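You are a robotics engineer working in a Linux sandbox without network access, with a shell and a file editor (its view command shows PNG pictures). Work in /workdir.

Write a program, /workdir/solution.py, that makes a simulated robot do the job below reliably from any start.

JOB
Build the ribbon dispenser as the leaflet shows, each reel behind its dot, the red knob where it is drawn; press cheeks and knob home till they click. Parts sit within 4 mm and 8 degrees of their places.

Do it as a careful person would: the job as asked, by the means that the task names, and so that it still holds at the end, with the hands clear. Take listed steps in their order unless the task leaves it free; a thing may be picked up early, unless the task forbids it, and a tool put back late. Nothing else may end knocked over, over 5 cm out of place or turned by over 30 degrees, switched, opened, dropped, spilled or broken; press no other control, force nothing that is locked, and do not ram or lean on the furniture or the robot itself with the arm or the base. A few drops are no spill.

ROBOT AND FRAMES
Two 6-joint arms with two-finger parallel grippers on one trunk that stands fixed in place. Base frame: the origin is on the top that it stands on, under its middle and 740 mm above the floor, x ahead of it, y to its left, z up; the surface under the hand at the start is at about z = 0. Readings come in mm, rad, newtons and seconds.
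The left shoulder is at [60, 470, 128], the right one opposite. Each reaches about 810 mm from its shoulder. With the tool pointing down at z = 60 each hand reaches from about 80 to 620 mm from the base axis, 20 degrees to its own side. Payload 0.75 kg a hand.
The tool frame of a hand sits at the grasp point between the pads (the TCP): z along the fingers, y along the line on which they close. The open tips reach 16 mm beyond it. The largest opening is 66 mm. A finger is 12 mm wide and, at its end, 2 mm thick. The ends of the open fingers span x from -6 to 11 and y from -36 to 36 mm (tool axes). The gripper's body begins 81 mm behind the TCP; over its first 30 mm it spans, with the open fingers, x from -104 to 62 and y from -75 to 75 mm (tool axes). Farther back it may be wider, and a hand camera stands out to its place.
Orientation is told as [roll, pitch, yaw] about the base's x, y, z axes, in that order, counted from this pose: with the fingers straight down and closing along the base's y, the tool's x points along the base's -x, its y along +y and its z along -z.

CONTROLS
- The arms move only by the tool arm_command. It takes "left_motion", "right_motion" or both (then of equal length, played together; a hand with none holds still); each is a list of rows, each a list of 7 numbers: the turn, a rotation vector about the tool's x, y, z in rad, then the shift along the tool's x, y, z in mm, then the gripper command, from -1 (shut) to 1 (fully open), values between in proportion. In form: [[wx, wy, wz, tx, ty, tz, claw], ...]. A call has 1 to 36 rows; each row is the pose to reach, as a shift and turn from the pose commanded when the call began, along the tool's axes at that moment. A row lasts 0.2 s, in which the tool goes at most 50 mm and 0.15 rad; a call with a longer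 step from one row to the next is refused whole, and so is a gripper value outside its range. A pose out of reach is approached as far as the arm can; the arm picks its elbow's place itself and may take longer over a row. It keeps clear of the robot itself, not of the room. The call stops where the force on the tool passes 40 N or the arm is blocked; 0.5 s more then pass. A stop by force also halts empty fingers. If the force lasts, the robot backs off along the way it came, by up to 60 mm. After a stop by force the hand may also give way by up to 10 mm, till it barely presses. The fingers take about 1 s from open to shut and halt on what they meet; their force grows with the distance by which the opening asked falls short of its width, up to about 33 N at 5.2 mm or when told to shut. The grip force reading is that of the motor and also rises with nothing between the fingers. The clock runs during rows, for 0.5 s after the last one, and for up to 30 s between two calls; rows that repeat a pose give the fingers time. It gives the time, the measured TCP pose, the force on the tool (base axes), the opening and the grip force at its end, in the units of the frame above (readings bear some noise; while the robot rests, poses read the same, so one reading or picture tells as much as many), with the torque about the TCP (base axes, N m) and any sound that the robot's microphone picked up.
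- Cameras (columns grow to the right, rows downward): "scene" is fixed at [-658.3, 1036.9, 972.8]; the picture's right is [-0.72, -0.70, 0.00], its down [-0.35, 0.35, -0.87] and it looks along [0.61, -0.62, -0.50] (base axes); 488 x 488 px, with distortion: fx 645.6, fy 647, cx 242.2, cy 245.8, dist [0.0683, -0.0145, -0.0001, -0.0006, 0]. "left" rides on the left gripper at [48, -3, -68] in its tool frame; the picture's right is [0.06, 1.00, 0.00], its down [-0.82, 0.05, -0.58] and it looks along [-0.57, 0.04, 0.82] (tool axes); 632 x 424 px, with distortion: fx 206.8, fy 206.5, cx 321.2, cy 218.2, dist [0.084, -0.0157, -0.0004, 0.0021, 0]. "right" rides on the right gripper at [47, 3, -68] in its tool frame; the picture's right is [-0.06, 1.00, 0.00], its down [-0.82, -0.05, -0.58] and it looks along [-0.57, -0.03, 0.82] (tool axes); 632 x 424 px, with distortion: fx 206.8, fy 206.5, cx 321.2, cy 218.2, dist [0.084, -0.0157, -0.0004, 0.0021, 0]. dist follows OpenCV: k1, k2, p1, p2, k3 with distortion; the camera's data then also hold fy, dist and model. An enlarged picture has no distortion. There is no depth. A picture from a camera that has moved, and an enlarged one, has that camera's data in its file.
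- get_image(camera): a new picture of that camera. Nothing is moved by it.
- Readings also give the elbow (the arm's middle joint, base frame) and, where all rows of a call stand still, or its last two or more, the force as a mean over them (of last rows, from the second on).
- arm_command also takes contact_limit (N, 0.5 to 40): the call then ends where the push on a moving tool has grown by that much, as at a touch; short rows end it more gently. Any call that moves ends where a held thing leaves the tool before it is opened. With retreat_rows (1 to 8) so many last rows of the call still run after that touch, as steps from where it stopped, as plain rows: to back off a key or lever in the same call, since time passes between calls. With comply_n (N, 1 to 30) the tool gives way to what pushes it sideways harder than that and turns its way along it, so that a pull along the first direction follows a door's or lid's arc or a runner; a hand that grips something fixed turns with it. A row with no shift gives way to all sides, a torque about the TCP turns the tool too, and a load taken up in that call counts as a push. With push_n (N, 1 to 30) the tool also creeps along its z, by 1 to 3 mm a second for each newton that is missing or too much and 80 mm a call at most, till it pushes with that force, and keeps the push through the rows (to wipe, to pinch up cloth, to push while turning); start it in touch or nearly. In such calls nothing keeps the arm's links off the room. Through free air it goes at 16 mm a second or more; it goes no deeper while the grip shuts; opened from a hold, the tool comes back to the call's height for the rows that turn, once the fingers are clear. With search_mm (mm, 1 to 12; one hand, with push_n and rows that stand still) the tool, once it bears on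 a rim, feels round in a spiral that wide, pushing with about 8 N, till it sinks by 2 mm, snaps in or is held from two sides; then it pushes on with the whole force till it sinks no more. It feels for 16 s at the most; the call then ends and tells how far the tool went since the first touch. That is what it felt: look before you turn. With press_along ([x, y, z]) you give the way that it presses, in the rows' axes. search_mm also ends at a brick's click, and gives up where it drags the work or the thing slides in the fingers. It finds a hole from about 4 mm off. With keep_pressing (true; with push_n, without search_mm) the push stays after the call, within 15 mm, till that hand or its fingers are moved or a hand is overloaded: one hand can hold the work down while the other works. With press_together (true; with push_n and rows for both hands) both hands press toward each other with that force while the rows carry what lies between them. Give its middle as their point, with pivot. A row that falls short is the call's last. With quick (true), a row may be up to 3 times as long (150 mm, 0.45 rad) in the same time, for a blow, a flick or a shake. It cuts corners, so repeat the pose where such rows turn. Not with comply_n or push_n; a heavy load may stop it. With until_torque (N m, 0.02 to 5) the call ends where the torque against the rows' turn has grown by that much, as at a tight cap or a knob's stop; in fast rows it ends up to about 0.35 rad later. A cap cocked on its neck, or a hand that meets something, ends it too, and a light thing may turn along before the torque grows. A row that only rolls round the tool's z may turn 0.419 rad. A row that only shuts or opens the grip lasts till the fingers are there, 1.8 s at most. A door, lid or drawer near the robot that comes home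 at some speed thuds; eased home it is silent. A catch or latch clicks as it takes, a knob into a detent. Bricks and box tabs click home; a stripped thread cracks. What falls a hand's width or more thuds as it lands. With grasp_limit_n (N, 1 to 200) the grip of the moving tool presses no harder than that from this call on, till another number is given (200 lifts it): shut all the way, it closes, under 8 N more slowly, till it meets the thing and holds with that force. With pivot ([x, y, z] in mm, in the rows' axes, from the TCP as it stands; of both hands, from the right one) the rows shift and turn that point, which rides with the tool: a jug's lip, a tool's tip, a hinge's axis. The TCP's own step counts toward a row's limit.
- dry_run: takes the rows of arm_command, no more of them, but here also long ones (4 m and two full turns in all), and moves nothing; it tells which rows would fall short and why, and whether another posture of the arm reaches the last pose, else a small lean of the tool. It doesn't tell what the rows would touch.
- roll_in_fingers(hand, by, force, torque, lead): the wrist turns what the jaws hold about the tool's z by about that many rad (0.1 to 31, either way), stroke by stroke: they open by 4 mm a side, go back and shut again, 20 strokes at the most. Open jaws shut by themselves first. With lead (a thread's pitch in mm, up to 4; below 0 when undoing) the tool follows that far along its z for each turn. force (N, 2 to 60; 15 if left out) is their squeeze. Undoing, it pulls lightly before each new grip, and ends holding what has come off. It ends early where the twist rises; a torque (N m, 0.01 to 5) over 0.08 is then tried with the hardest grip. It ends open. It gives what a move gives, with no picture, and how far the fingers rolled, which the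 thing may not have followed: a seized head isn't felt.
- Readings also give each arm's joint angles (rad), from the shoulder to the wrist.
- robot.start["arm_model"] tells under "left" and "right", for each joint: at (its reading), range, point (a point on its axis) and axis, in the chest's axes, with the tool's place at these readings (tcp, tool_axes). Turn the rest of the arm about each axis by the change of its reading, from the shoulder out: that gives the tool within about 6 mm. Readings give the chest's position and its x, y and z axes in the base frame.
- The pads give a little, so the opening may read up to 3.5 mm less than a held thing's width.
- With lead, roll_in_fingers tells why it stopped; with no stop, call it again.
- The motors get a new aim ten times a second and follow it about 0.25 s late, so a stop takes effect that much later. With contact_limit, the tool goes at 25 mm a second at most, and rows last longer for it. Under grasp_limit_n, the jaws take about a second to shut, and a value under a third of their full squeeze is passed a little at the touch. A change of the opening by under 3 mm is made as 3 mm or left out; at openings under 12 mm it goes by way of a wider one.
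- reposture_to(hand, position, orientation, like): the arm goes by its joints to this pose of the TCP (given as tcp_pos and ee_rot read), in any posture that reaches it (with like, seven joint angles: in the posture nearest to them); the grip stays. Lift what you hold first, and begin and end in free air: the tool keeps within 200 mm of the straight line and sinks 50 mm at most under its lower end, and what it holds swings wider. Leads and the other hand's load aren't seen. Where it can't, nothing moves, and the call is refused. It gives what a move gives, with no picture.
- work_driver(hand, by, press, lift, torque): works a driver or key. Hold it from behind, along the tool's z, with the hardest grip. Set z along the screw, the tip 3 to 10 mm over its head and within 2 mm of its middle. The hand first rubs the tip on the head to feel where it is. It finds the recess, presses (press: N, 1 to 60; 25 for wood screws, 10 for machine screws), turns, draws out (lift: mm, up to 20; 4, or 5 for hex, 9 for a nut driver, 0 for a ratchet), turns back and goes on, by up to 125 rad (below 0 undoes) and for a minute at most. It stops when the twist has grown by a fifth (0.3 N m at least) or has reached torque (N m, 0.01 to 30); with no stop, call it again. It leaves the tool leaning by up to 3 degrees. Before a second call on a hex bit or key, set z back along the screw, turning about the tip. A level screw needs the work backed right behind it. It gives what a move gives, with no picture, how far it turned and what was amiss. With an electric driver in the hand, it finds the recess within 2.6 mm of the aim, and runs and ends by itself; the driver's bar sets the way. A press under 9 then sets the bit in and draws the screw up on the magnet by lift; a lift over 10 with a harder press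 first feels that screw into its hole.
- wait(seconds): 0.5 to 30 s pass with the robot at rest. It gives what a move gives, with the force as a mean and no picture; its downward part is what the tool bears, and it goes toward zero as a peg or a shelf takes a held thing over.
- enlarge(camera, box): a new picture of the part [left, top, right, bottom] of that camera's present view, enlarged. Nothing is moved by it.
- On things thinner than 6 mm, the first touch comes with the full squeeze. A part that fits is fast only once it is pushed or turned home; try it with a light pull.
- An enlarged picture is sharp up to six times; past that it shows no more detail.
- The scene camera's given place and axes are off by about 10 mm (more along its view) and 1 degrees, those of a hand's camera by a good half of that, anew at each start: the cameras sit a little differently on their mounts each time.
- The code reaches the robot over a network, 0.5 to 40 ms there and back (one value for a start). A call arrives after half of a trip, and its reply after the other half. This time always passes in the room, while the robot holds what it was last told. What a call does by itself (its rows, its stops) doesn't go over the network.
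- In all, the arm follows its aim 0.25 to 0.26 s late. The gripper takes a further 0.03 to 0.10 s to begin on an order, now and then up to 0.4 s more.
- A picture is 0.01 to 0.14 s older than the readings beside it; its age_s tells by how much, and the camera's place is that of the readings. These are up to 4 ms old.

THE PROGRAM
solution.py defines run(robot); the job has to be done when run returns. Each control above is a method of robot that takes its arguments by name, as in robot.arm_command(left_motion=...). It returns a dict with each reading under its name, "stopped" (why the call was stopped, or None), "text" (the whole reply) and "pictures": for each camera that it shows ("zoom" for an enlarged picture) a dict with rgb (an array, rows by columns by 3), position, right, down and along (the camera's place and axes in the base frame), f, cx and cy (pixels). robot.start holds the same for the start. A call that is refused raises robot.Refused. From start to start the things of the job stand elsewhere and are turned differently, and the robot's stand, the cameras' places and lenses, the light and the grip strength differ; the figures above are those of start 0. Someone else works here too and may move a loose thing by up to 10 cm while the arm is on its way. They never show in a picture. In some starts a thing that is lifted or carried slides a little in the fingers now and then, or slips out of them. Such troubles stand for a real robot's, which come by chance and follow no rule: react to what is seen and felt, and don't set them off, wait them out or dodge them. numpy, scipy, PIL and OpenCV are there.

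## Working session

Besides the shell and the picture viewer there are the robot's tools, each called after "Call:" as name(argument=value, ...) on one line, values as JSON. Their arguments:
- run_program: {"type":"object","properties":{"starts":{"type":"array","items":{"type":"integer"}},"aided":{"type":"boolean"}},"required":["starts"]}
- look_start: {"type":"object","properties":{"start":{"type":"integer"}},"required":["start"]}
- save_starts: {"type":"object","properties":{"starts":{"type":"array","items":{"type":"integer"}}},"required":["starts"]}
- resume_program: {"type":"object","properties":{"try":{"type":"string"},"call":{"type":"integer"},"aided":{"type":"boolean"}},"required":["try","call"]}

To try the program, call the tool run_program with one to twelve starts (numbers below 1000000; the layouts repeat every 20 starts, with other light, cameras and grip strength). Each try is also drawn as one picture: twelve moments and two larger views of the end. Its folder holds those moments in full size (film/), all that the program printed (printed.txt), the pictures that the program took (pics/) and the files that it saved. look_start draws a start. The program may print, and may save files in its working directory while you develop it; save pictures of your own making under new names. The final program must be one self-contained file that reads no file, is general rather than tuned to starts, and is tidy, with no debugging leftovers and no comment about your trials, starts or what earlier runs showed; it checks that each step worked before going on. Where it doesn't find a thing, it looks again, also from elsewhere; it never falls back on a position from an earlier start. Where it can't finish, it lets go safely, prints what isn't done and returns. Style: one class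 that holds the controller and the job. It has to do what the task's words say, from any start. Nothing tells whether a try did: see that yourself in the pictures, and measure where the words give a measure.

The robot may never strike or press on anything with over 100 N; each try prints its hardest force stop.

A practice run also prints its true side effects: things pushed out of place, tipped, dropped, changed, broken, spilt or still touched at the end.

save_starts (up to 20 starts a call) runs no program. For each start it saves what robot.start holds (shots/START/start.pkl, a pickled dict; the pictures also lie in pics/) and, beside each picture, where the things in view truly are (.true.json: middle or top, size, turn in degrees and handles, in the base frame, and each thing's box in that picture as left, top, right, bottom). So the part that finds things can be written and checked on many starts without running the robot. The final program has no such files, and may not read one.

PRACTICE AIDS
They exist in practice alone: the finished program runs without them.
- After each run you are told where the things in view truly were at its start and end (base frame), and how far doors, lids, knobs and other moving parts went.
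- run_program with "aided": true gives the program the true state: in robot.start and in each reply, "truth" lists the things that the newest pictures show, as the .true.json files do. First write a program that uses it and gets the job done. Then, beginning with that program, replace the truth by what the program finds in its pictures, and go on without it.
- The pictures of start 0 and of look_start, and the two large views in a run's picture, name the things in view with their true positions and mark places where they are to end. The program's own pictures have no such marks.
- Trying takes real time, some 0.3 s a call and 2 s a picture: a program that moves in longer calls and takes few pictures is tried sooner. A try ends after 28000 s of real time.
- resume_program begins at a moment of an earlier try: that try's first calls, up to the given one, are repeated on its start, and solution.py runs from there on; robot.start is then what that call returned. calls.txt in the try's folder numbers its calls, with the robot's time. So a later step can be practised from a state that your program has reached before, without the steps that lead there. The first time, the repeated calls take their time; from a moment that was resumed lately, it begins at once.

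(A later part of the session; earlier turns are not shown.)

View /workdir/pics/m1.png

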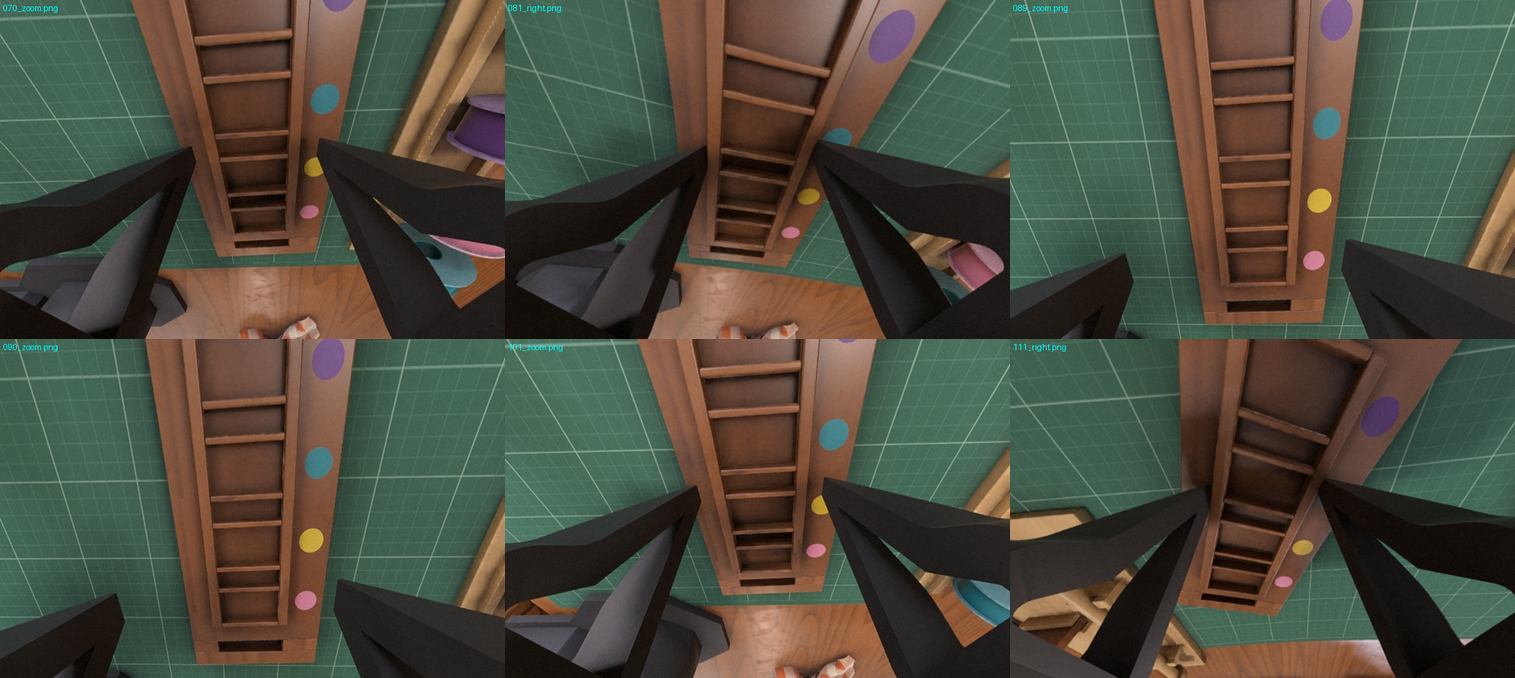

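View /workdir/pics/m.png

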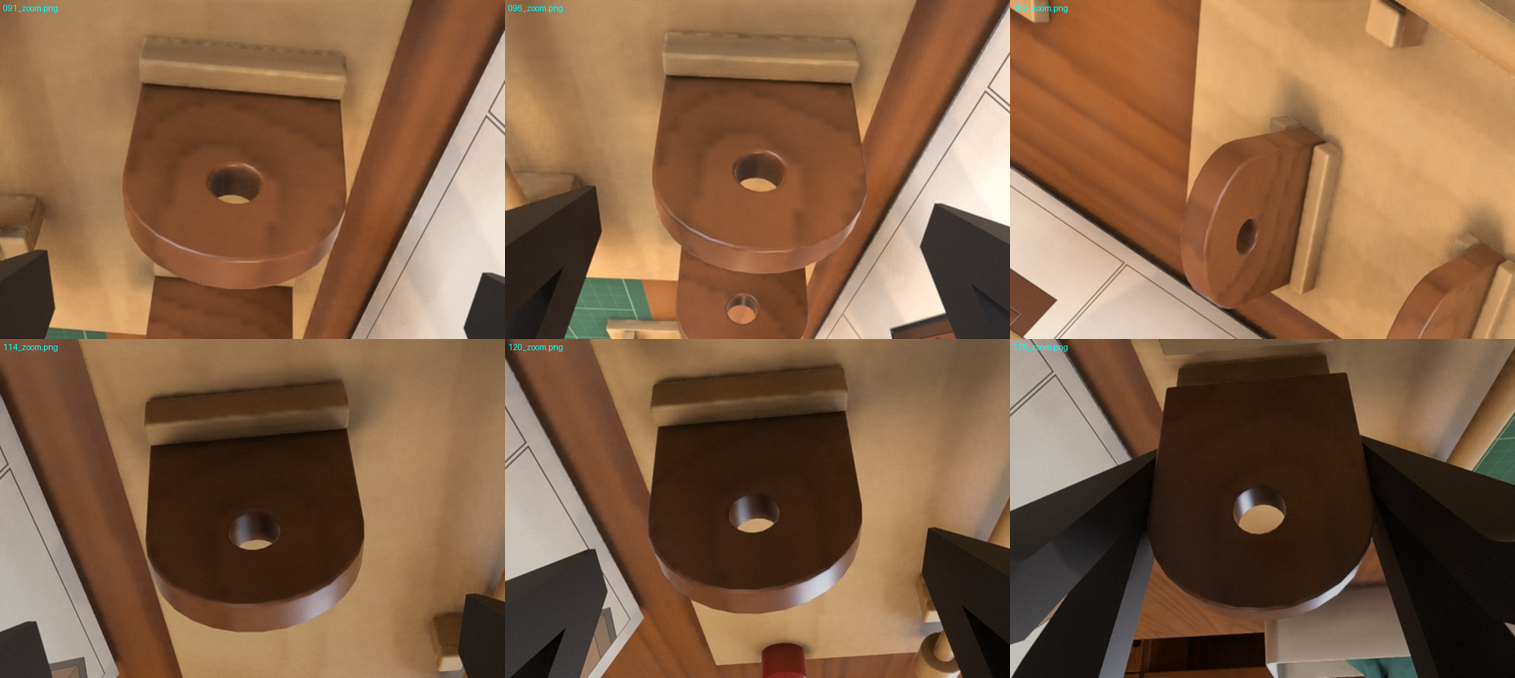

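```bash
cd /workdir; cmp solution.py dev/bak7/final_d.py && echo "same as tested build"; python3 -c "import ast,sys; t=ast.parse(open('solution.py').read()); print([ (type(n).__name__, getattr(n,'name','')) for n in t.body if isinstance(n,(ast.ClassDef,ast.FunctionDef))])"; wc -l solution.py; grep -nE "open\(|pickle|imread|imwrite|truth|\.save\(|np\.load" solution.py | head
```

```text
same as tested build
[('FunctionDef', 'unit'), ('FunctionDef', 'turn'), ('FunctionDef', 'turn_of'), ('FunctionDef', 'frame'), ('FunctionDef', 'inv'), ('FunctionDef', 'apply'), ('FunctionDef', 'nudged'), ('FunctionDef', 'shifted'), ('FunctionDef', 'twist_between'), ('FunctionDef', 'flat'), ('FunctionDef', 'heading'), ('FunctionDef', 'level'), ('FunctionDef', 'apart'), ('FunctionDef', 'wrap'), ('FunctionDef', 'tool_axes'), ('FunctionDef', 'axes_with_z'), ('FunctionDef', 'arm_chain'), ('FunctionDef', 'corrected'), ('FunctionDef', 'forward'), ('FunctionDef', 'joints_for'), ('FunctionDef', 'posture_for'), ('FunctionDef', 'carried'), ('FunctionDef', 'calibrate'), ('FunctionDef', 'samples'), ('FunctionDef', 'line'), ('FunctionDef', 'rectangle'), ('FunctionDef', 'arc'), ('FunctionDef', 'solid'), ('FunctionDef', 'block'), ('FunctionDef', 'drum'), ('FunctionDef', 'barrel'), ('FunctionDef', 'round_wall'), ('FunctionDef', 'shape'), ('FunctionDef', 'outline'), ('FunctionDef', 'body'), ('FunctionDef', 'world'), ('FunctionDef', 'hidden'), ('FunctionDef', 'camera_pose'), ('FunctionDef', 'make_view'), ('FunctionDef', 'distort'), ('FunctionDef', 'project'), ('FunctionDef', 'rays'), ('FunctionDef', 'eye_of'), ('FunctionDef', 'at_height'), ('FunctionDef', 'inside'), ('FunctionDef', 'colours_at'), ('FunctionDef', 'visible_edges'), ('FunctionDef', 'edge_strength'), ('FunctionDef', 'find_candidates'), ('FunctionDef',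 'lineage'), ('FunctionDef', 'misfit'), ('FunctionDef', 'improve'), ('FunctionDef', 'fit'), ('FunctionDef', 'edge_scores'), ('FunctionDef', 'grid'), ('FunctionDef', 'search'), ('FunctionDef', 'base_shape'), ('FunctionDef', 'cheek_shape'), ('FunctionDef', 'reel_shape'), ('FunctionDef', 'knob_shape'), ('FunctionDef', 'rod_shapes'), ('FunctionDef', 'finger_shapes'), ('FunctionDef', 'fingers'), ('FunctionDef', 'tinted'), ('FunctionDef', 'patches'), ('FunctionDef', 'base_guesses'), ('FunctionDef', 'fit_base'), ('FunctionDef', 'track_base'), ('FunctionDef', 'silhouette'), ('FunctionDef', 'shown_colours'), ('FunctionDef', 'core_points'), ('FunctionDef', 'tint_share'), ('FunctionDef', 'stances'), ('FunctionDef', 'hulls'), ('FunctionDef', 'opened'), ('FunctionDef', 'pale_wood'), ('FunctionDef', 'in_work_area'), ('FunctionDef', 'seeds'), ('FunctionDef', 'refine'), ('FunctionDef', 'locate'), ('FunctionDef', 'wood_patches'), ('FunctionDef', 'locate_rod'), ('FunctionDef', 'locate_threaded_rod'), ('FunctionDef', 'grip'), ('FunctionDef', 'slant'), ('FunctionDef', 'grips'), ('FunctionDef', 'base_grips'), ('FunctionDef', 'likenesses'), ('FunctionDef', 'finger_points'), ('FunctionDef', 'clearance'), ('ClassDef', 'Setback'), ('FunctionDef', 'new_part'), ('FunctionDef', 'on_axle'), ('FunctionDef', 'read_pose'), ('ClassDef', 'Dispenser'), ('FunctionDef', 'run')]
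2140 solution.py
```

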